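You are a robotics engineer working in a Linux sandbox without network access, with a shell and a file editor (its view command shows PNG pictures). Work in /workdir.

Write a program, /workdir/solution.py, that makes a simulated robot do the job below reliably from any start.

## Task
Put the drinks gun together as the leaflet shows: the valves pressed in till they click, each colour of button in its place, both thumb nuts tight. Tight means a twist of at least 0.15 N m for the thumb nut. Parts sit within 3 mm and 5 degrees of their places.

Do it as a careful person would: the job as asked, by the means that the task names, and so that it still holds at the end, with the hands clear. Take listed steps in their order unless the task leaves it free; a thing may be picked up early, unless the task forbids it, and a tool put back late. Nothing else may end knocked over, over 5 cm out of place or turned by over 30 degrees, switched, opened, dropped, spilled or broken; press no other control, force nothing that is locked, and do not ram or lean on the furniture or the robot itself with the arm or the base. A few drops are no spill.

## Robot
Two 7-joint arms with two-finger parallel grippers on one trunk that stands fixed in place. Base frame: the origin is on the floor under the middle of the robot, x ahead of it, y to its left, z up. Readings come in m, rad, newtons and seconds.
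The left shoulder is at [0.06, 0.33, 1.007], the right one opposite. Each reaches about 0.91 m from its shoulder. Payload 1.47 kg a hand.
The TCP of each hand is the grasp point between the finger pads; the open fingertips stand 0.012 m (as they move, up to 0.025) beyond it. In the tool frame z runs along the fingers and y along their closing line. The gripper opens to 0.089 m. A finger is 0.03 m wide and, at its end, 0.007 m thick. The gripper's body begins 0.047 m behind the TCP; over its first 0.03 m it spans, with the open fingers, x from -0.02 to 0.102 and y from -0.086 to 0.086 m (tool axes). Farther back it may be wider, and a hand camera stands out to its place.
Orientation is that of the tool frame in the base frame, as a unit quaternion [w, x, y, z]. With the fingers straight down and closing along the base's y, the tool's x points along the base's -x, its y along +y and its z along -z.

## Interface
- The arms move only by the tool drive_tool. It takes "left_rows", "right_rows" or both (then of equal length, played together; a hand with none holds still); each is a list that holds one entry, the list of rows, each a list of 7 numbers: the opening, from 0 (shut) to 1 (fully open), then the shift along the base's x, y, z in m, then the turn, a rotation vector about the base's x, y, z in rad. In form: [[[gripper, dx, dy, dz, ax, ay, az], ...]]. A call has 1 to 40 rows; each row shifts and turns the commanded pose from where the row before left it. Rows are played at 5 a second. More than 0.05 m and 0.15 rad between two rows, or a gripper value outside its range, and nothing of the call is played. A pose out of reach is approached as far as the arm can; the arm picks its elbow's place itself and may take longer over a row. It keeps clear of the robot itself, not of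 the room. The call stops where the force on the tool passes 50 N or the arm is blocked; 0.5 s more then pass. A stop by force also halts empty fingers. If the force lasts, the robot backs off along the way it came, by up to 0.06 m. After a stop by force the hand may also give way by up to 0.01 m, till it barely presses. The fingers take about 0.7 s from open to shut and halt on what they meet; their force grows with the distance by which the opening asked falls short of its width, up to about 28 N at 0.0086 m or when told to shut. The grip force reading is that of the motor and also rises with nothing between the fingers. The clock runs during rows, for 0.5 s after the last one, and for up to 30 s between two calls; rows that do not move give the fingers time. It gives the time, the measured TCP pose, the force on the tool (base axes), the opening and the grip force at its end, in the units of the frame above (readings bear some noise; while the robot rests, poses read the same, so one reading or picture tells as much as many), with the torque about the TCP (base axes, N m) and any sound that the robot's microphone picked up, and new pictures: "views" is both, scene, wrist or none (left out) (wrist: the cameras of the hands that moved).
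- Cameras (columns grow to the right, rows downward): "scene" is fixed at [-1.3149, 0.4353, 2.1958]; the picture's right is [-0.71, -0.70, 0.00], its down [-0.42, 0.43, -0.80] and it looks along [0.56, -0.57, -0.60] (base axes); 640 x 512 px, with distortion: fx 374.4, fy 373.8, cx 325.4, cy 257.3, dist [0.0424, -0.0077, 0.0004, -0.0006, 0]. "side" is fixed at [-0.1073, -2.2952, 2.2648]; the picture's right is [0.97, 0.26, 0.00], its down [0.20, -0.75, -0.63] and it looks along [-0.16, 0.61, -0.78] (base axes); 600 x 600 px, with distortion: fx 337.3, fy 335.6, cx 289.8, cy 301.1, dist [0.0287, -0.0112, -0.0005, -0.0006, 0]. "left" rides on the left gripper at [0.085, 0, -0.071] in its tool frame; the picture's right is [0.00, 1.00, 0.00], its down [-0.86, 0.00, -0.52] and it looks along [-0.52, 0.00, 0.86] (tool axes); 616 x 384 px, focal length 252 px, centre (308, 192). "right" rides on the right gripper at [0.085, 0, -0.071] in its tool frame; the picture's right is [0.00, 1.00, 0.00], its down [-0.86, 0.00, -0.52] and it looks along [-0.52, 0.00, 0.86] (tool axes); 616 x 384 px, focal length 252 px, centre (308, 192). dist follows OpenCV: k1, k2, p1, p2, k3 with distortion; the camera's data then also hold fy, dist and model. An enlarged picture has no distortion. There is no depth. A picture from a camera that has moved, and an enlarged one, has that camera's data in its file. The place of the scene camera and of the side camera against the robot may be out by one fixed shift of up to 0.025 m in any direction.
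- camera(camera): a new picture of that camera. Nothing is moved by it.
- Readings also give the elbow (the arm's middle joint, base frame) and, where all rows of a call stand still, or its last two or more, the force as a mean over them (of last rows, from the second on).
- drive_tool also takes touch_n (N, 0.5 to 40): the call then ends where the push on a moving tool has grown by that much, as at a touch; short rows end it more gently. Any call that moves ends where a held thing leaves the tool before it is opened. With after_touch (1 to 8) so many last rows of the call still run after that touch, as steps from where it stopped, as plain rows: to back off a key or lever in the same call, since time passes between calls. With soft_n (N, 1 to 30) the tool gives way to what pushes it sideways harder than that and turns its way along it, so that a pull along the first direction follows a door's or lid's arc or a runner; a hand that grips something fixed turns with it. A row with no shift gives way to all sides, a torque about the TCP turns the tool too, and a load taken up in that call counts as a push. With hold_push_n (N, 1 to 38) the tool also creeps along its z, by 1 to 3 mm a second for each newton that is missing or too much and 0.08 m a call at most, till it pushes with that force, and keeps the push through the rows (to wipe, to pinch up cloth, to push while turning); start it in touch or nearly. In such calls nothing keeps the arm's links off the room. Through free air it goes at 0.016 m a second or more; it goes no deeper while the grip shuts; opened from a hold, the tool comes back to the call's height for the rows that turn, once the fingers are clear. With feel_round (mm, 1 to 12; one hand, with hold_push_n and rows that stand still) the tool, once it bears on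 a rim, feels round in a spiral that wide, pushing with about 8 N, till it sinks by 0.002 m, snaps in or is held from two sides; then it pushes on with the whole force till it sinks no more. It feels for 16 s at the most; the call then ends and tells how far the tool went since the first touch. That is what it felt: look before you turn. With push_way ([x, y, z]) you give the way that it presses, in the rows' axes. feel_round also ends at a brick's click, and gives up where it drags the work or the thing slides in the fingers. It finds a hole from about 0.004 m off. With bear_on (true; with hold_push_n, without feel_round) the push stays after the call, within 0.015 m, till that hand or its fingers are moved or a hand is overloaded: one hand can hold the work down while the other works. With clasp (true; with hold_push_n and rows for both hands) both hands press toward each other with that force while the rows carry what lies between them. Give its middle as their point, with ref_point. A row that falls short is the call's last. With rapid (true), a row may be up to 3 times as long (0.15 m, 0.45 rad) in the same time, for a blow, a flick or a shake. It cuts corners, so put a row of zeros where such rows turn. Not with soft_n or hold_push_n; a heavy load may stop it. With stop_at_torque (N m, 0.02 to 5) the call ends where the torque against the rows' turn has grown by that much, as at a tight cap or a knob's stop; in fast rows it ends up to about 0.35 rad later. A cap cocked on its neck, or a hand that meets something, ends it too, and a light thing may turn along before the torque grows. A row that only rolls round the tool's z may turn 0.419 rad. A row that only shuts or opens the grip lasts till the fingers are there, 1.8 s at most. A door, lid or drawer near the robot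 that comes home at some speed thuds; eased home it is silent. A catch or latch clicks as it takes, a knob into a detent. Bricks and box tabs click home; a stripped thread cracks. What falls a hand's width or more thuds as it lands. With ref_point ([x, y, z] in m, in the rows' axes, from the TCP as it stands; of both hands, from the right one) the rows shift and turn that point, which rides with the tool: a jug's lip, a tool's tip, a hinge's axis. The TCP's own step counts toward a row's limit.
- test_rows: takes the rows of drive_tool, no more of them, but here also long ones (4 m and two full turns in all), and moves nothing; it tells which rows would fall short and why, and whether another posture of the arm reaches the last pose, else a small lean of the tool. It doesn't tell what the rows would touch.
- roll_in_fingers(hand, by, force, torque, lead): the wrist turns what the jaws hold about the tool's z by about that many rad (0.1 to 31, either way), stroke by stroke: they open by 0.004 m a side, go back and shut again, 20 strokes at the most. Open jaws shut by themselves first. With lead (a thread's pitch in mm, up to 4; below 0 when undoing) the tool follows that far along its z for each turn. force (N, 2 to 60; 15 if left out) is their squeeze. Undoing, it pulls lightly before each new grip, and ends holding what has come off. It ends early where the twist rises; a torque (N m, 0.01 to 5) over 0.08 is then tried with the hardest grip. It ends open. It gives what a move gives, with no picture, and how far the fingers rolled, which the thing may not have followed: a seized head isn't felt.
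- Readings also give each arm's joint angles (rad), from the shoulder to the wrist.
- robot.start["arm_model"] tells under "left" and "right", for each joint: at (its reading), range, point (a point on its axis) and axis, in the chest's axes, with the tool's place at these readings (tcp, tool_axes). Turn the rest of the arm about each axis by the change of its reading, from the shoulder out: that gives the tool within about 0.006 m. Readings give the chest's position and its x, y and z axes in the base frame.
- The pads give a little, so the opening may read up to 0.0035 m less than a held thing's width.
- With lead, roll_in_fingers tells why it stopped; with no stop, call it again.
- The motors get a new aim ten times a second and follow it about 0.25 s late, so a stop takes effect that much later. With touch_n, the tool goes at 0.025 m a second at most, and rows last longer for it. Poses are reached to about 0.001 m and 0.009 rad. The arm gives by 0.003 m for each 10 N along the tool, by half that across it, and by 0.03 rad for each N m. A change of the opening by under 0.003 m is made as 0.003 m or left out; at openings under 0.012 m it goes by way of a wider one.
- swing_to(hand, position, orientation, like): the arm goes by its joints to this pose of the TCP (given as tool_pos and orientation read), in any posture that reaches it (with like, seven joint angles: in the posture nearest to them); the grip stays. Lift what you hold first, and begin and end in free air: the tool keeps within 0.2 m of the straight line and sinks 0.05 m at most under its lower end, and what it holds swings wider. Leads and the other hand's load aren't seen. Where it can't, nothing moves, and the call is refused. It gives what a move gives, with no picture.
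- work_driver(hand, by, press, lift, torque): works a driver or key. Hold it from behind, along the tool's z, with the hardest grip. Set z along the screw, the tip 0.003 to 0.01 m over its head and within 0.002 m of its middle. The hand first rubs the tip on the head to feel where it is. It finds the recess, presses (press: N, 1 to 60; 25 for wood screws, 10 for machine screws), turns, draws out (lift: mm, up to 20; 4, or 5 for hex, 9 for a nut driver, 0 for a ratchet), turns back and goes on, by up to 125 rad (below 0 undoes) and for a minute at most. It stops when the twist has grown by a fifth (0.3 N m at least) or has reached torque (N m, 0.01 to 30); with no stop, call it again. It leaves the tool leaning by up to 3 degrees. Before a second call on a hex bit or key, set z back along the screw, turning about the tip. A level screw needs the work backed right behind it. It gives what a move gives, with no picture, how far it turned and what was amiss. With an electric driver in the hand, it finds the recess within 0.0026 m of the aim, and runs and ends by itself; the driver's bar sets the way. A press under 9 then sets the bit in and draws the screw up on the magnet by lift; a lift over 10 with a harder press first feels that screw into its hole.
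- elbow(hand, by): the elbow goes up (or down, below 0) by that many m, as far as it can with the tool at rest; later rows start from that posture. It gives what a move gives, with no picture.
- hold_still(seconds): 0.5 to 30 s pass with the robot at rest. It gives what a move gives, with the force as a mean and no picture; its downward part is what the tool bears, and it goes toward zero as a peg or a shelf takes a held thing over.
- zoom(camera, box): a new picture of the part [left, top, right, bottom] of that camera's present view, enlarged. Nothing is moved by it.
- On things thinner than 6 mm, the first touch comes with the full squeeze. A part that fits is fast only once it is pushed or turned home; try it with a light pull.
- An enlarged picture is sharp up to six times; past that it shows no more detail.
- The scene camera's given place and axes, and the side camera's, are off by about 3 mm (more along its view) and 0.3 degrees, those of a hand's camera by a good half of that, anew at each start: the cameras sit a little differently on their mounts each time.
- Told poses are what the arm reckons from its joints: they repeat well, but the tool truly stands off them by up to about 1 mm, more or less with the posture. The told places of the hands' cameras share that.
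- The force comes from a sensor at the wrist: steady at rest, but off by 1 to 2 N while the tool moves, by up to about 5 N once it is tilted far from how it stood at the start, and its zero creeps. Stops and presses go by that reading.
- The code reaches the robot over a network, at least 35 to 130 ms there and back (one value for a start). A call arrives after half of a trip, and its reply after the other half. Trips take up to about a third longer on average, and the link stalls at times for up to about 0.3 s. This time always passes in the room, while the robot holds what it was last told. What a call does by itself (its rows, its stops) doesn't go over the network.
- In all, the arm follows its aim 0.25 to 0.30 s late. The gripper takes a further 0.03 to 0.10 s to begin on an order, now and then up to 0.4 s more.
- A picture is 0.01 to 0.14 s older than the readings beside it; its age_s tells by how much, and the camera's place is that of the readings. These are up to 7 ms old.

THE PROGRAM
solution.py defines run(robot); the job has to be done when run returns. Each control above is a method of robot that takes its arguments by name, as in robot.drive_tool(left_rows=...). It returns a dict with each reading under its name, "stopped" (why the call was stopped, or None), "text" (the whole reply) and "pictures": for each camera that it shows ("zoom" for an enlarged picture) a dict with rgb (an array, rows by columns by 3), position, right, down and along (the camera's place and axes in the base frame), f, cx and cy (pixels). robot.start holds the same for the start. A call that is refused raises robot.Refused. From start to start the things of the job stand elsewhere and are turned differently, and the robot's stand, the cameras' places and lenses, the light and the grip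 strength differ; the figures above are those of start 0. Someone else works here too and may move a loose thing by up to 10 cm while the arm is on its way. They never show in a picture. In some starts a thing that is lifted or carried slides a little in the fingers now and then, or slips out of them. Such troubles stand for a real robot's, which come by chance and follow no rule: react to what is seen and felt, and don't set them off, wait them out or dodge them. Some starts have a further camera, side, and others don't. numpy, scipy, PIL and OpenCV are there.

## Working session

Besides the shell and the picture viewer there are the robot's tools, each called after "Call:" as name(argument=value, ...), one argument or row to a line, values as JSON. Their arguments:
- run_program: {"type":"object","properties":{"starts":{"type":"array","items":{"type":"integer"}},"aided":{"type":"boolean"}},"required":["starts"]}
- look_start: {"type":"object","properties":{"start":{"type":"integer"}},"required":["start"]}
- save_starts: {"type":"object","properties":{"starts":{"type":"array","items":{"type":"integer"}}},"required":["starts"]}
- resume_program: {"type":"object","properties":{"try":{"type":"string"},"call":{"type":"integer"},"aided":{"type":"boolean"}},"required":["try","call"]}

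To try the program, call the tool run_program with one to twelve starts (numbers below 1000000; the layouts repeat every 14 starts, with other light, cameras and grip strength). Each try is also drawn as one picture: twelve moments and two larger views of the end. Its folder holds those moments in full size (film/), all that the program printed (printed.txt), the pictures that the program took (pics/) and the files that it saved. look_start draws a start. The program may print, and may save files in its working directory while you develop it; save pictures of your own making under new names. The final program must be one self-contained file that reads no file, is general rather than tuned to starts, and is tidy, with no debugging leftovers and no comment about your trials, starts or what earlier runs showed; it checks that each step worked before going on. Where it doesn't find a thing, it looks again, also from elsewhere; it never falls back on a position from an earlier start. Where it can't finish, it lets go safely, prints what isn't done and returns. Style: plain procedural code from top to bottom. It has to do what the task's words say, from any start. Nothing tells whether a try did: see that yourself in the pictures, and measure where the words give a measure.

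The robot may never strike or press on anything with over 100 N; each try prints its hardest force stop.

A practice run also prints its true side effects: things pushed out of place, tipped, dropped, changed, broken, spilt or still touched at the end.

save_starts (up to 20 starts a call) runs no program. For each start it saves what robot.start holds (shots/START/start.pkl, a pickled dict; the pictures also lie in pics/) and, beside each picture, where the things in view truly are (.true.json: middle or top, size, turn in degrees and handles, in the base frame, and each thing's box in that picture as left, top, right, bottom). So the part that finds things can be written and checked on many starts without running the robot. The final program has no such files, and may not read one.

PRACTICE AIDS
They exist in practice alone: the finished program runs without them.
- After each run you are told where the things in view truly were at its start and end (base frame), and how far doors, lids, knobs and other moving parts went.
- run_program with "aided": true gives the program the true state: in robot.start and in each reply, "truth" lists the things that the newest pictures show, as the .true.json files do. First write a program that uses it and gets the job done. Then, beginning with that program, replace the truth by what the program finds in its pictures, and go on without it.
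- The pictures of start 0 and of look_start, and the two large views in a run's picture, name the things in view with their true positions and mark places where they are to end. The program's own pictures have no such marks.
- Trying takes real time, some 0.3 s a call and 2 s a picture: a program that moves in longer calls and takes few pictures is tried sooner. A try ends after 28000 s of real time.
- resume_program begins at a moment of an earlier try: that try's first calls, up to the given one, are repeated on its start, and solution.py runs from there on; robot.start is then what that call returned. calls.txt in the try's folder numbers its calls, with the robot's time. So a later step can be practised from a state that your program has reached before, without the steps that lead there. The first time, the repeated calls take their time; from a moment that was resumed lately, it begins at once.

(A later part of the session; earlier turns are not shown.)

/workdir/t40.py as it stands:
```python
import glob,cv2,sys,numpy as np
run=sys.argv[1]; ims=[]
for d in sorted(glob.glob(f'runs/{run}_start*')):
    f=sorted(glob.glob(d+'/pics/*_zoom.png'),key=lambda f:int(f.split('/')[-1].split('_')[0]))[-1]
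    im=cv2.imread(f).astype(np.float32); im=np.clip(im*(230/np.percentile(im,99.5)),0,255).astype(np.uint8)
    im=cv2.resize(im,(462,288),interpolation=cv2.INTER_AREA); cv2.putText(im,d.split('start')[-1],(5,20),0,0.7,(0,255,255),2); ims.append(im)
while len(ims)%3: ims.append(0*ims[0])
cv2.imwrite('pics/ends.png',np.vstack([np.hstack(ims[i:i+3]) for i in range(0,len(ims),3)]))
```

Call:
run_program(
  starts=[140,141,142,143,144,145,146,147,148,149,150,151],
)

```text
start 140: the program ran to its end; ended at 726 s after 515 calls; force stops 0; side effects: none; picture: runs/073_start140/film.png
truly, at the start (base frame, m): red button middle [0.535, -0.042, 0.738], turned -108.0 degrees; yellow button middle [0.514, -0.13, 0.738], turned -64.0 degrees; green button middle [0.626, -0.137, 0.738], turned -82.0 degrees; orange button middle [0.672, -0.19, 0.738], turned -81.0 degrees; white button middle [0.63, -0.049, 0.738], turned -108.0 degrees; blue button middle [0.564, -0.119, 0.738], turned -62.0 degrees; retainer plate middle [0.774, 0.139, 0.744], turned -87.0 degrees; face plate middle [0.744, -0.095, 0.747], turned -112.0 degrees; valve cartridge middle [0.568, 0.19, 0.749], turned -107.0 degrees; valve cartridge middle [0.556, 0.15, 0.749], turned -107.0 degrees; valve cartridge middle [0.544, 0.11, 0.749], turned -107.0 degrees; valve cartridge middle [0.609, 0.178, 0.749], turned -107.0 degrees; valve cartridge middle [0.597, 0.138, 0.749], turned -107.0 degrees; valve cartridge middle [0.584, 0.098, 0.749], turned -107.0 degrees; thumb nut middle [0.68, 0.097, 0.741], turned -66.0 degrees; thumb nut middle [0.716, -0.183, 0.741], turned -116.0 degrees
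truly, at the end (base frame, m): red button middle [0.78, 0.027, 0.819], turned -78.0 degrees; yellow button middle [0.779, 0.002, 0.82], turned -90.0 degrees; green button middle [0.755, 0.028, 0.82], turned -90.0 degrees; orange button middle [0.754, 0.003, 0.82], turned -100.0 degrees; white button middle [0.73, 0.028, 0.82], turned -162.0 degrees; blue button middle [0.729, 0.003, 0.819], turned -97.0 degrees; retainer plate middle [0.755, 0.015, 0.806], turned -91.0 degrees; face plate middle [0.755, 0.015, 0.814], turned -90.0 degrees; valve cartridge middle [0.73, 0.027, 0.804], turned -123.0 degrees; valve cartridge middle [0.755, 0.027, 0.804], turned -107.0 degrees; valve cartridge middle [0.78, 0.027, 0.803], turned -108.0 degrees; valve cartridge middle [0.73, 0.002, 0.803], turned -123.0 degrees; valve cartridge middle [0.755, 0.002, 0.804], turned -122.0 degrees; valve cartridge middle [0.78, 0.002, 0.804], turned -107.0 degrees; thumb nut middle [0.806, 0.014, 0.83], turned -97.0 degrees; thumb nut middle [0.704, 0.015, 0.83], turned -119.0 degrees
The drinks gun is put together.

start 141: the program ran to its end; ended at 807 s after 560 calls; force stops 1, the hardest at 50 N; side effects: none; picture: runs/073_start141/film.png
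truly, at the start (base frame, m): red button middle [0.705, -0.169, 0.738], turned -97.0 degrees; yellow button middle [0.527, -0.107, 0.738], turned -92.0 degrees; green button middle [0.517, -0.002, 0.738], turned -107.0 degrees; orange button middle [0.578, -0.195, 0.738], turned -115.0 degrees; white button middle [0.619, -0.088, 0.738], turned -60.0 degrees; blue button middle [0.564, -0.144, 0.738], turned -98.0 degrees; retainer plate middle [0.688, 0.116, 0.744], turned -80.0 degrees; face plate middle [0.734, -0.084, 0.747], turned -90.0 degrees; valve cartridge middle [0.542, 0.187, 0.749], turned -97.0 degrees; valve cartridge middle [0.537, 0.145, 0.749], turned -97.0 degrees; valve cartridge middle [0.532, 0.104, 0.749], turned -97.0 degrees; valve cartridge middle [0.583, 0.182, 0.749], turned -97.0 degrees; valve cartridge middle [0.579, 0.141, 0.749], turned -97.0 degrees; valve cartridge middle [0.574, 0.099, 0.749], turned -97.0 degrees; thumb nut middle [0.791, 0.103, 0.741], turned -96.0 degrees; thumb nut middle [0.78, -0.159, 0.741], turned -109.0 degrees
truly, at the end (base frame, m): red button middle [0.78, 0.027, 0.82], turned -85.0 degrees; yellow button middle [0.78, 0.002, 0.819], turned -92.0 degrees; green button middle [0.755, 0.028, 0.819], turned -88.0 degrees; orange button middle [0.755, 0.002, 0.819], turned -88.0 degrees; white button middle [0.73, 0.028, 0.819], turned -89.0 degrees; blue button middle [0.73, 0.002, 0.819], turned -85.0 degrees; retainer plate middle [0.754, 0.015, 0.806], turned -90.0 degrees; face plate middle [0.755, 0.015, 0.814], turned -90.0 degrees; valve cartridge middle [0.78, 0.027, 0.804], turned -98.0 degrees; valve cartridge middle [0.78, 0.002, 0.803], turned -112.0 degrees; valve cartridge middle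 [0.755, 0.027, 0.803], turned -98.0 degrees; valve cartridge middle [0.755, 0.002, 0.803], turned -112.0 degrees; valve cartridge middle [0.73, 0.027, 0.803], turned -95.0 degrees; valve cartridge middle [0.73, 0.002, 0.803], turned -113.0 degrees; thumb nut middle [0.806, 0.014, 0.83], turned -112.0 degrees; thumb nut middle [0.704, 0.015, 0.83], turned -112.0 degrees
white button: the part slipped out of the fingers
The drinks gun is put together.

start 142: the program ran to its end; ended at 703 s after 516 calls; force stops 0; side effects: none; picture: runs/073_start142/film.png
truly, at the start (base frame, m): red button middle [0.649, -0.148, 0.738], turned -98.0 degrees; yellow button middle [0.566, -0.196, 0.738], turned -73.0 degrees; green button middle [0.606, -0.048, 0.738], turned -119.0 degrees; orange button middle [0.554, -0.078, 0.738], turned -68.0 degrees; white button middle [0.638, -0.108, 0.738], turned -73.0 degrees; blue button middle [0.697, -0.11, 0.738], turned -84.0 degrees; retainer plate middle [0.719, 0.118, 0.744], turned -88.0 degrees; face plate middle [0.792, -0.116, 0.747], turned -91.0 degrees; valve cartridge middle [0.528, 0.203, 0.749], turned -63.0 degrees; valve cartridge middle [0.547, 0.166, 0.749], turned -63.0 degrees; valve cartridge middle [0.566, 0.129, 0.749], turned -63.0 degrees; valve cartridge middle [0.565, 0.222, 0.749], turned -63.0 degrees; valve cartridge middle [0.584, 0.185, 0.749], turned -63.0 degrees; valve cartridge middle [0.603, 0.148, 0.749], turned -63.0 degrees; thumb nut middle [0.685, 0.235, 0.741], turned -69.0 degrees; thumb nut middle [0.811, -0.186, 0.741], turned -57.0 degrees
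truly, at the end (base frame, m): red button middle [0.78, 0.027, 0.819], turned -92.0 degrees; yellow button middle [0.78, 0.002, 0.82], turned -97.0 degrees; green button middle [0.755, 0.028, 0.819], turned -169.0 degrees; orange button middle [0.755, 0.003, 0.819], turned -88.0 degrees; white button middle [0.73, 0.028, 0.819], turned -94.0 degrees; blue button middle [0.73, 0.003, 0.819], turned -90.0 degrees; retainer plate middle [0.755, 0.015, 0.806], turned -91.0 degrees; face plate middle [0.755, 0.015, 0.814], turned -91.0 degrees; valve cartridge middle [0.78, 0.027, 0.803], turned -64.0 degrees; valve cartridge middle [0.78, 0.002, 0.804], turned -78.0 degrees; valve cartridge middle [0.73, 0.027, 0.803], turned -63.0 degrees; valve cartridge middle [0.755, 0.027, 0.803], turned -63.0 degrees; valve cartridge middle [0.755, 0.002, 0.803], turned -79.0 degrees; valve cartridge middle [0.73, 0.002, 0.803], turned -79.0 degrees; thumb nut middle [0.806, 0.014, 0.83], turned -102.0 degrees; thumb nut middle [0.704, 0.015, 0.83], turned -43.0 degrees
yellow button: it is no longer where it was seen
The drinks gun is put together.

start 143: the program ran to its end; ended at 779 s after 524 calls; force stops 1, the hardest at 50 N; side effects: none; picture: runs/073_start143/film.png
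truly, at the start (base frame, m): red button middle [0.583, -0.043, 0.738], turned -66.0 degrees; yellow button middle [0.51, -0.148, 0.738], turned -100.0 degrees; green button middle [0.653, -0.144, 0.738], turned -87.0 degrees; orange button middle [0.55, -0.12, 0.738], turned -106.0 degrees; white button middle [0.673, -0.041, 0.738], turned -73.0 degrees; blue button middle [0.601, -0.137, 0.738], turned -106.0 degrees; retainer plate middle [0.783, 0.126, 0.744], turned -82.0 degrees; face plate middle [0.772, -0.093, 0.747], turned -98.0 degrees; valve cartridge middle [0.626, 0.238, 0.749], turned -88.0 degrees; valve cartridge middle [0.628, 0.196, 0.749], turned -88.0 degrees; valve cartridge middle [0.629, 0.154, 0.749], turned -88.0 degrees; valve cartridge middle [0.668, 0.239, 0.749], turned -88.0 degrees; valve cartridge middle [0.67, 0.198, 0.749], turned -88.0 degrees; valve cartridge middle [0.671, 0.156, 0.749], turned -88.0 degrees; thumb nut middle [0.77, 0.232, 0.741], turned -78.0 degrees; thumb nut middle [0.7, -0.177, 0.741], turned -79.0 degrees
truly, at the end (base frame, m): red button middle [0.78, 0.027, 0.819], turned -88.0 degrees; yellow button middle [0.78, 0.003, 0.819], turned -101.0 degrees; green button middle [0.755, 0.027, 0.819], turned -94.0 degrees; orange button middle [0.754, 0.003, 0.819], turned -105.0 degrees; white button middle [0.73, 0.028, 0.819], turned -92.0 degrees; blue button middle [0.729, 0.003, 0.819], turned -94.0 degrees; retainer plate middle [0.755, 0.015, 0.806], turned -91.0 degrees; face plate middle [0.755, 0.015, 0.814], turned -91.0 degrees; valve cartridge middle [0.755, 0.002, 0.803], turned -103.0 degrees; valve cartridge middle [0.78, 0.002, 0.803], turned -102.0 degrees; valve cartridge middle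 [0.78, 0.027, 0.803], turned -87.0 degrees; valve cartridge middle [0.73, 0.002, 0.803], turned -118.0 degrees; valve cartridge middle [0.73, 0.027, 0.803], turned -88.0 degrees; valve cartridge middle [0.755, 0.027, 0.803], turned -88.0 degrees; thumb nut middle [0.806, 0.014, 0.83], turned -138.0 degrees; thumb nut middle [0.704, 0.015, 0.83], turned -83.0 degrees
The drinks gun is put together.

start 144: the program ran to its end; ended at 749 s after 552 calls; force stops 0; side effects: none; picture: runs/073_start144/film.png
truly, at the start (base frame, m): red button middle [0.675, -0.129, 0.738], turned -101.0 degrees; yellow button middle [0.591, -0.173, 0.738], turned -111.0 degrees; green button middle [0.683, -0.07, 0.738], turned -80.0 degrees; orange button middle [0.526, -0.086, 0.738], turned -100.0 degrees; white button middle [0.625, -0.057, 0.738], turned -117.0 degrees; blue button middle [0.655, -0.174, 0.738], turned -74.0 degrees; retainer plate middle [0.755, 0.132, 0.744], turned -87.0 degrees; face plate middle [0.782, -0.103, 0.747], turned -74.0 degrees; valve cartridge middle [0.592, 0.214, 0.749], turned -85.0 degrees; valve cartridge middle [0.595, 0.172, 0.749], turned -85.0 degrees; valve cartridge middle [0.598, 0.13, 0.749], turned -85.0 degrees; valve cartridge middle [0.633, 0.217, 0.749], turned -85.0 degrees; valve cartridge middle [0.637, 0.175, 0.749], turned -85.0 degrees; valve cartridge middle [0.64, 0.133, 0.749], turned -85.0 degrees; thumb nut middle [0.748, 0.214, 0.741], turned -94.0 degrees; thumb nut middle [0.77, -0.194, 0.741], turned -82.0 degrees
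truly, at the end (base frame, m): red button middle [0.78, 0.028, 0.819], turned -92.0 degrees; yellow button middle [0.78, 0.003, 0.819], turned -98.0 degrees; green button middle [0.755, 0.028, 0.819], turned -88.0 degrees; orange button middle [0.754, 0.003, 0.819], turned -96.0 degrees; white button middle [0.73, 0.028, 0.819], turned -133.0 degrees; blue button middle [0.73, 0.003, 0.819], turned -94.0 degrees; retainer plate middle [0.754, 0.015, 0.806], turned -90.0 degrees; face plate middle [0.754, 0.015, 0.814], turned -91.0 degrees; valve cartridge middle [0.755, 0.002, 0.803], turned -117.0 degrees; valve cartridge middle [0.78, 0.002, 0.803], turned -100.0 degrees; valve cartridge middle [0.78, 0.027, 0.803], turned -85.0 degrees; valve cartridge middle [0.73, 0.003, 0.803], turned -100.0 degrees; valve cartridge middle [0.73, 0.028, 0.803], turned -86.0 degrees; valve cartridge middle [0.755, 0.027, 0.803], turned -85.0 degrees; thumb nut middle [0.806, 0.015, 0.83], turned -127.0 degrees; thumb nut middle [0.704, 0.015, 0.83], turned -56.0 degrees
red button: it is no longer where it was seen
The drinks gun is put together.

start 145: the program ran to its end; ended at 753 s after 527 calls; force stops 0; side effects: none; picture: runs/073_start145/film.png
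truly, at the start (base frame, m): red button middle [0.539, -0.062, 0.738], turned -67.0 degrees; yellow button middle [0.656, -0.143, 0.738], turned -73.0 degrees; green button middle [0.589, -0.084, 0.738], turned -102.0 degrees; orange button middle [0.524, -0.146, 0.738], turned -122.0 degrees; white button middle [0.651, -0.094, 0.738], turned -73.0 degrees; blue button middle [0.7, -0.04, 0.738], turned -95.0 degrees; retainer plate middle [0.718, 0.123, 0.744], turned -103.0 degrees; face plate middle [0.746, -0.113, 0.747], turned -90.0 degrees; valve cartridge middle [0.569, 0.199, 0.749], turned -102.0 degrees; valve cartridge middle [0.56, 0.158, 0.749], turned -102.0 degrees; valve cartridge middle [0.551, 0.116, 0.749], turned -102.0 degrees; valve cartridge middle [0.61, 0.19, 0.749], turned -102.0 degrees; valve cartridge middle [0.601, 0.149, 0.749], turned -102.0 degrees; valve cartridge middle [0.592, 0.108, 0.749], turned -102.0 degrees; thumb nut middle [0.749, 0.207, 0.741], turned -89.0 degrees; thumb nut middle [0.705, -0.186, 0.741], turned -100.0 degrees
truly, at the end (base frame, m): red button middle [0.78, 0.027, 0.82], turned -100.0 degrees; yellow button middle [0.78, 0.002, 0.82], turned -93.0 degrees; green button middle [0.755, 0.027, 0.819], turned -96.0 degrees; orange button middle [0.755, 0.002, 0.819], turned -102.0 degrees; white button middle [0.73, 0.027, 0.82], turned -88.0 degrees; blue button middle [0.729, 0.003, 0.819], turned -95.0 degrees; retainer plate middle [0.755, 0.014, 0.806], turned -91.0 degrees; face plate middle [0.755, 0.014, 0.814], turned -91.0 degrees; valve cartridge middle [0.73, 0.027, 0.804], turned -118.0 degrees; valve cartridge middle [0.755, 0.027, 0.803], turned -103.0 degrees; valve cartridge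 middle [0.78, 0.027, 0.804], turned -103.0 degrees; valve cartridge middle [0.73, 0.002, 0.803], turned -118.0 degrees; valve cartridge middle [0.755, 0.002, 0.803], turned -118.0 degrees; valve cartridge middle [0.78, 0.002, 0.804], turned -117.0 degrees; thumb nut middle [0.806, 0.014, 0.83], turned -120.0 degrees; thumb nut middle [0.704, 0.015, 0.83], turned -89.0 degrees
The drinks gun is put together.

start 146: the program ran to its end; ended at 754 s after 520 calls; force stops 0; side effects: none; picture: runs/073_start146/film.png
truly, at the start (base frame, m): red button middle [0.54, -0.077, 0.738], turned -81.0 degrees; yellow button middle [0.562, -0.189, 0.738], turned -56.0 degrees; green button middle [0.586, -0.094, 0.738], turned -77.0 degrees; orange button middle [0.632, -0.189, 0.738], turned -69.0 degrees; white button middle [0.652, -0.096, 0.738], turned -73.0 degrees; blue button middle [0.578, -0.132, 0.738], turned -92.0 degrees; retainer plate middle [0.694, 0.118, 0.744], turned -75.0 degrees; face plate middle [0.759, -0.097, 0.747], turned -89.0 degrees; valve cartridge middle [0.522, 0.196, 0.749], turned -81.0 degrees; valve cartridge middle [0.528, 0.155, 0.749], turned -81.0 degrees; valve cartridge middle [0.535, 0.113, 0.749], turned -81.0 degrees; valve cartridge middle [0.563, 0.203, 0.749], turned -81.0 degrees; valve cartridge middle [0.57, 0.161, 0.749], turned -81.0 degrees; valve cartridge middle [0.577, 0.12, 0.749], turned -81.0 degrees; thumb nut middle [0.665, 0.206, 0.741], turned -120.0 degrees; thumb nut middle [0.756, -0.167, 0.741], turned -109.0 degrees
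truly, at the end (base frame, m): red button middle [0.78, 0.027, 0.819], turned -78.0 degrees; yellow button middle [0.779, 0.002, 0.819], turned -92.0 degrees; green button middle [0.755, 0.027, 0.819], turned -80.0 degrees; orange button middle [0.754, 0.003, 0.819], turned -92.0 degrees; white button middle [0.73, 0.027, 0.819], turned -83.0 degrees; blue button middle [0.729, 0.002, 0.819], turned -90.0 degrees; retainer plate middle [0.755, 0.015, 0.806], turned -91.0 degrees; face plate middle [0.755, 0.014, 0.814], turned -90.0 degrees; valve cartridge middle [0.755, 0.002, 0.803], turned -115.0 degrees; valve cartridge middle [0.78, 0.002, 0.803], turned -114.0 degrees; valve cartridge middle [0.78, 0.027, 0.803], turned -80.0 degrees; valve cartridge middle [0.73, 0.002, 0.803], turned -111.0 degrees; valve cartridge middle [0.73, 0.027, 0.803], turned -80.0 degrees; valve cartridge middle [0.755, 0.027, 0.803], turned -79.0 degrees; thumb nut middle [0.806, 0.014, 0.83], turned -151.0 degrees; thumb nut middle [0.704, 0.015, 0.83], turned -112.0 degrees
The drinks gun is put together.

start 147: the program ran to its end; ended at 741 s after 530 calls; force stops 0; side effects: none; picture: runs/073_start147/film.png
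truly, at the start (base frame, m): red button middle [0.637, -0.132, 0.738], turned -81.0 degrees; yellow button middle [0.549, -0.162, 0.738], turned -79.0 degrees; green button middle [0.583, -0.056, 0.738], turned -95.0 degrees; orange button middle [0.754, -0.199, 0.738], turned -108.0 degrees; white button middle [0.633, -0.068, 0.738], turned -96.0 degrees; blue button middle [0.62, -0.191, 0.738], turned -101.0 degrees; retainer plate middle [0.777, 0.129, 0.744], turned -87.0 degrees; face plate middle [0.742, -0.1, 0.747], turned -101.0 degrees; valve cartridge middle [0.618, 0.251, 0.749], turned -90.0 degrees; valve cartridge middle [0.618, 0.209, 0.749], turned -90.0 degrees; valve cartridge middle [0.618, 0.167, 0.749], turned -90.0 degrees; valve cartridge middle [0.66, 0.251, 0.749], turned -90.0 degrees; valve cartridge middle [0.66, 0.209, 0.749], turned -90.0 degrees; valve cartridge middle [0.66, 0.167, 0.749], turned -90.0 degrees; thumb nut middle [0.66, 0.091, 0.741], turned -124.0 degrees; thumb nut middle [0.703, -0.185, 0.741], turned -124.0 degrees
truly, at the end (base frame, m): red button middle [0.78, 0.027, 0.819], turned -87.0 degrees; yellow button middle [0.779, 0.002, 0.819], turned -98.0 degrees; green button middle [0.755, 0.028, 0.819], turned -88.0 degrees; orange button middle [0.754, 0.003, 0.819], turned -99.0 degrees; white button middle [0.729, 0.028, 0.819], turned -85.0 degrees; blue button middle [0.73, 0.003, 0.819], turned -93.0 degrees; retainer plate middle [0.755, 0.015, 0.806], turned -91.0 degrees; face plate middle [0.755, 0.015, 0.814], turned -91.0 degrees; valve cartridge middle [0.755, 0.002, 0.803], turned -120.0 degrees; valve cartridge middle [0.78, 0.002, 0.803], turned -106.0 degrees; valve cartridge middle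 [0.78, 0.027, 0.803], turned -90.0 degrees; valve cartridge middle [0.73, 0.002, 0.803], turned -90.0 degrees; valve cartridge middle [0.73, 0.027, 0.803], turned -91.0 degrees; valve cartridge middle [0.755, 0.027, 0.803], turned -91.0 degrees; thumb nut middle [0.806, 0.014, 0.83], turned -139.0 degrees; thumb nut middle [0.704, 0.015, 0.83], turned -127.0 degrees
The drinks gun is put together.

start 148: the program ran to its end; ended at 721 s after 508 calls; force stops 0; side effects: none; picture: runs/073_start148/film.png
truly, at the start (base frame, m): red button middle [0.689, -0.184, 0.738], turned -68.0 degrees; yellow button middle [0.543, -0.092, 0.738], turned -108.0 degrees; green button middle [0.668, -0.146, 0.738], turned -92.0 degrees; orange button middle [0.607, -0.175, 0.738], turned -98.0 degrees; white button middle [0.631, -0.053, 0.738], turned -95.0 degrees; blue button middle [0.641, -0.102, 0.738], turned -97.0 degrees; retainer plate middle [0.761, 0.114, 0.744], turned -78.0 degrees; face plate middle [0.778, -0.088, 0.747], turned -74.0 degrees; valve cartridge middle [0.577, 0.226, 0.749], turned -75.0 degrees; valve cartridge middle [0.588, 0.185, 0.749], turned -75.0 degrees; valve cartridge middle [0.599, 0.145, 0.749], turned -75.0 degrees; valve cartridge middle [0.618, 0.237, 0.749], turned -75.0 degrees; valve cartridge middle [0.629, 0.196, 0.749], turned -75.0 degrees; valve cartridge middle [0.64, 0.156, 0.749], turned -75.0 degrees; thumb nut middle [0.711, 0.193, 0.741], turned -101.0 degrees; thumb nut middle [0.729, -0.162, 0.741], turned -92.0 degrees
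truly, at the end (base frame, m): red button middle [0.78, 0.027, 0.819], turned -85.0 degrees; yellow button middle [0.78, 0.003, 0.82], turned -88.0 degrees; green button middle [0.755, 0.028, 0.819], turned -95.0 degrees; orange button middle [0.755, 0.003, 0.82], turned -97.0 degrees; white button middle [0.73, 0.028, 0.819], turned -93.0 degrees; blue button middle [0.73, 0.003, 0.819], turned -94.0 degrees; retainer plate middle [0.755, 0.015, 0.806], turned -91.0 degrees; face plate middle [0.755, 0.015, 0.814], turned -91.0 degrees; valve cartridge middle [0.78, 0.027, 0.803], turned -104.0 degrees; valve cartridge middle [0.78, 0.002, 0.804], turned -90.0 degrees; valve cartridge middle [0.755, 0.002, 0.804], turned -90.0 degrees; valve cartridge middle [0.755, 0.027, 0.803], turned -105.0 degrees; valve cartridge middle [0.73, 0.027, 0.803], turned -75.0 degrees; valve cartridge middle [0.73, 0.002, 0.803], turned -91.0 degrees; thumb nut middle [0.806, 0.014, 0.83], turned -134.0 degrees; thumb nut middle [0.704, 0.015, 0.83], turned -93.0 degrees
The drinks gun is put together.

start 149: the program ran to its end; ended at 690 s after 497 calls; force stops 0; side effects: none; picture: runs/073_start149/film.png
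truly, at the start (base frame, m): red button middle [0.649, -0.138, 0.738], turned -91.0 degrees; yellow button middle [0.547, -0.164, 0.738], turned -112.0 degrees; green button middle [0.534, -0.077, 0.738], turned -86.0 degrees; orange button middle [0.615, -0.19, 0.738], turned -101.0 degrees; white button middle [0.623, -0.059, 0.738], turned -113.0 degrees; blue button middle [0.583, -0.086, 0.738], turned -94.0 degrees; retainer plate middle [0.766, 0.135, 0.744], turned -101.0 degrees; face plate middle [0.754, -0.097, 0.747], turned -85.0 degrees; valve cartridge middle [0.614, 0.207, 0.749], turned -115.0 degrees; valve cartridge middle [0.597, 0.169, 0.749], turned -115.0 degrees; valve cartridge middle [0.579, 0.131, 0.749], turned -115.0 degrees; valve cartridge middle [0.652, 0.19, 0.749], turned -115.0 degrees; valve cartridge middle [0.635, 0.151, 0.749], turned -115.0 degrees; valve cartridge middle [0.617, 0.113, 0.749], turned -115.0 degrees; thumb nut middle [0.758, 0.212, 0.741], turned -121.0 degrees; thumb nut middle [0.686, -0.189, 0.741], turned -81.0 degrees
truly, at the end (base frame, m): red button middle [0.78, 0.027, 0.819], turned -82.0 degrees; yellow button middle [0.779, 0.002, 0.819], turned -100.0 degrees; green button middle [0.754, 0.028, 0.819], turned -95.0 degrees; orange button middle [0.755, 0.003, 0.819], turned -100.0 degrees; white button middle [0.73, 0.028, 0.819], turned -83.0 degrees; blue button middle [0.729, 0.003, 0.819], turned -93.0 degrees; retainer plate middle [0.754, 0.015, 0.806], turned -90.0 degrees; face plate middle [0.754, 0.015, 0.814], turned -90.0 degrees; valve cartridge middle [0.755, 0.027, 0.803], turned -116.0 degrees; valve cartridge middle [0.78, 0.002, 0.803], turned -130.0 degrees; valve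 cartridge middle [0.78, 0.027, 0.803], turned -115.0 degrees; valve cartridge middle [0.73, 0.002, 0.803], turned -145.0 degrees; valve cartridge middle [0.73, 0.027, 0.803], turned -116.0 degrees; valve cartridge middle [0.755, 0.002, 0.803], turned -129.0 degrees; thumb nut middle [0.806, 0.014, 0.83], turned -151.0 degrees; thumb nut middle [0.704, 0.015, 0.83], turned -84.0 degrees
The drinks gun is put together.

start 150: the program ran to its end; ended at 750 s after 512 calls; force stops 0; side effects: none; picture: runs/073_start150/film.png
truly, at the start (base frame, m): red button middle [0.636, -0.136, 0.738], turned -111.0 degrees; yellow button middle [0.51, -0.053, 0.738], turned -83.0 degrees; green button middle [0.602, -0.043, 0.738], turned -57.0 degrees; orange button middle [0.529, -0.159, 0.738], turned -63.0 degrees; white button middle [0.644, -0.076, 0.738], turned -103.0 degrees; blue button middle [0.677, -0.201, 0.738], turned -90.0 degrees; retainer plate middle [0.774, 0.114, 0.744], turned -92.0 degrees; face plate middle [0.759, -0.088, 0.747], turned -101.0 degrees; valve cartridge middle [0.614, 0.178, 0.749], turned -82.0 degrees; valve cartridge middle [0.62, 0.137, 0.749], turned -82.0 degrees; valve cartridge middle [0.626, 0.095, 0.749], turned -82.0 degrees; valve cartridge middle [0.656, 0.184, 0.749], turned -82.0 degrees; valve cartridge middle [0.662, 0.143, 0.749], turned -82.0 degrees; valve cartridge middle [0.668, 0.101, 0.749], turned -82.0 degrees; thumb nut middle [0.767, 0.243, 0.741], turned -88.0 degrees; thumb nut middle [0.723, -0.191, 0.741], turned -85.0 degrees
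truly, at the end (base frame, m): red button middle [0.78, 0.027, 0.819], turned -86.0 degrees; yellow button middle [0.779, 0.003, 0.819], turned -100.0 degrees; green button middle [0.754, 0.028, 0.82], turned -88.0 degrees; orange button middle [0.754, 0.003, 0.82], turned -92.0 degrees; white button middle [0.73, 0.028, 0.819], turned -82.0 degrees; blue button middle [0.729, 0.003, 0.819], turned -95.0 degrees; retainer plate middle [0.754, 0.015, 0.806], turned -91.0 degrees; face plate middle [0.754, 0.015, 0.814], turned -91.0 degrees; valve cartridge middle [0.78, 0.027, 0.803], turned -82.0 degrees; valve cartridge middle [0.78, 0.002, 0.803], turned -96.0 degrees; valve cartridge middle [0.755, 0.027, 0.804], turned -82.0 degrees; valve cartridge middle [0.755, 0.002, 0.804], turned -113.0 degrees; valve cartridge middle [0.73, 0.027, 0.803], turned -86.0 degrees; valve cartridge middle [0.73, 0.002, 0.803], turned -97.0 degrees; thumb nut middle [0.806, 0.014, 0.83], turned -165.0 degrees; thumb nut middle [0.704, 0.015, 0.83], turned -87.0 degrees
The drinks gun is put together.

start 151: the program ran to its end; ended at 688 s after 493 calls; force stops 1, the hardest at 50 N; side effects: none; picture: runs/073_start151/film.png
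truly, at the start (base frame, m): red button middle [0.552, -0.097, 0.738], turned -79.0 degrees; yellow button middle [0.526, -0.17, 0.738], turned -94.0 degrees; green button middle [0.518, 0.027, 0.738], turned -111.0 degrees; orange button middle [0.631, -0.196, 0.738], turned -66.0 degrees; white button middle [0.628, -0.053, 0.738], turned -95.0 degrees; blue button middle [0.586, -0.146, 0.738], turned -118.0 degrees; retainer plate middle [0.782, 0.118, 0.744], turned -77.0 degrees; face plate middle [0.756, -0.102, 0.747], turned -74.0 degrees; valve cartridge middle [0.577, 0.22, 0.749], turned -115.0 degrees; valve cartridge middle [0.559, 0.182, 0.749], turned -115.0 degrees; valve cartridge middle [0.541, 0.144, 0.749], turned -115.0 degrees; valve cartridge middle [0.615, 0.202, 0.749], turned -115.0 degrees; valve cartridge middle [0.597, 0.164, 0.749], turned -115.0 degrees; valve cartridge middle [0.579, 0.126, 0.749], turned -115.0 degrees; thumb nut middle [0.677, 0.113, 0.741], turned -98.0 degrees; thumb nut middle [0.725, -0.193, 0.741], turned -99.0 degrees
truly, at the end (base frame, m): red button middle [0.78, 0.027, 0.82], turned -89.0 degrees; yellow button middle [0.78, 0.002, 0.819], turned -96.0 degrees; green button middle [0.755, 0.028, 0.819], turned -95.0 degrees; orange button middle [0.755, 0.002, 0.819], turned -90.0 degrees; white button middle [0.73, 0.028, 0.819], turned -96.0 degrees; blue button middle [0.73, 0.003, 0.819], turned -96.0 degrees; retainer plate middle [0.755, 0.014, 0.806], turned -90.0 degrees; face plate middle [0.755, 0.014, 0.814], turned -91.0 degrees; valve cartridge middle [0.755, 0.027, 0.803], turned -117.0 degrees; valve cartridge middle [0.78, 0.002, 0.804], turned -130.0 degrees; valve cartridge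 middle [0.78, 0.027, 0.804], turned -115.0 degrees; valve cartridge middle [0.73, 0.002, 0.803], turned -145.0 degrees; valve cartridge middle [0.73, 0.027, 0.803], turned -116.0 degrees; valve cartridge middle [0.755, 0.002, 0.803], turned -129.0 degrees; thumb nut middle [0.806, 0.014, 0.83], turned -101.0 degrees; thumb nut middle [0.704, 0.015, 0.83], turned -86.0 degrees
The drinks gun is put together.
```

```bash
cd /workdir && python3 t40.py 073 && cmp solution.py final_v5.py && ls runs/073_start141 | head
```

```text
calls.txt
film
film.png
pics
printed.txt
solution.py
```

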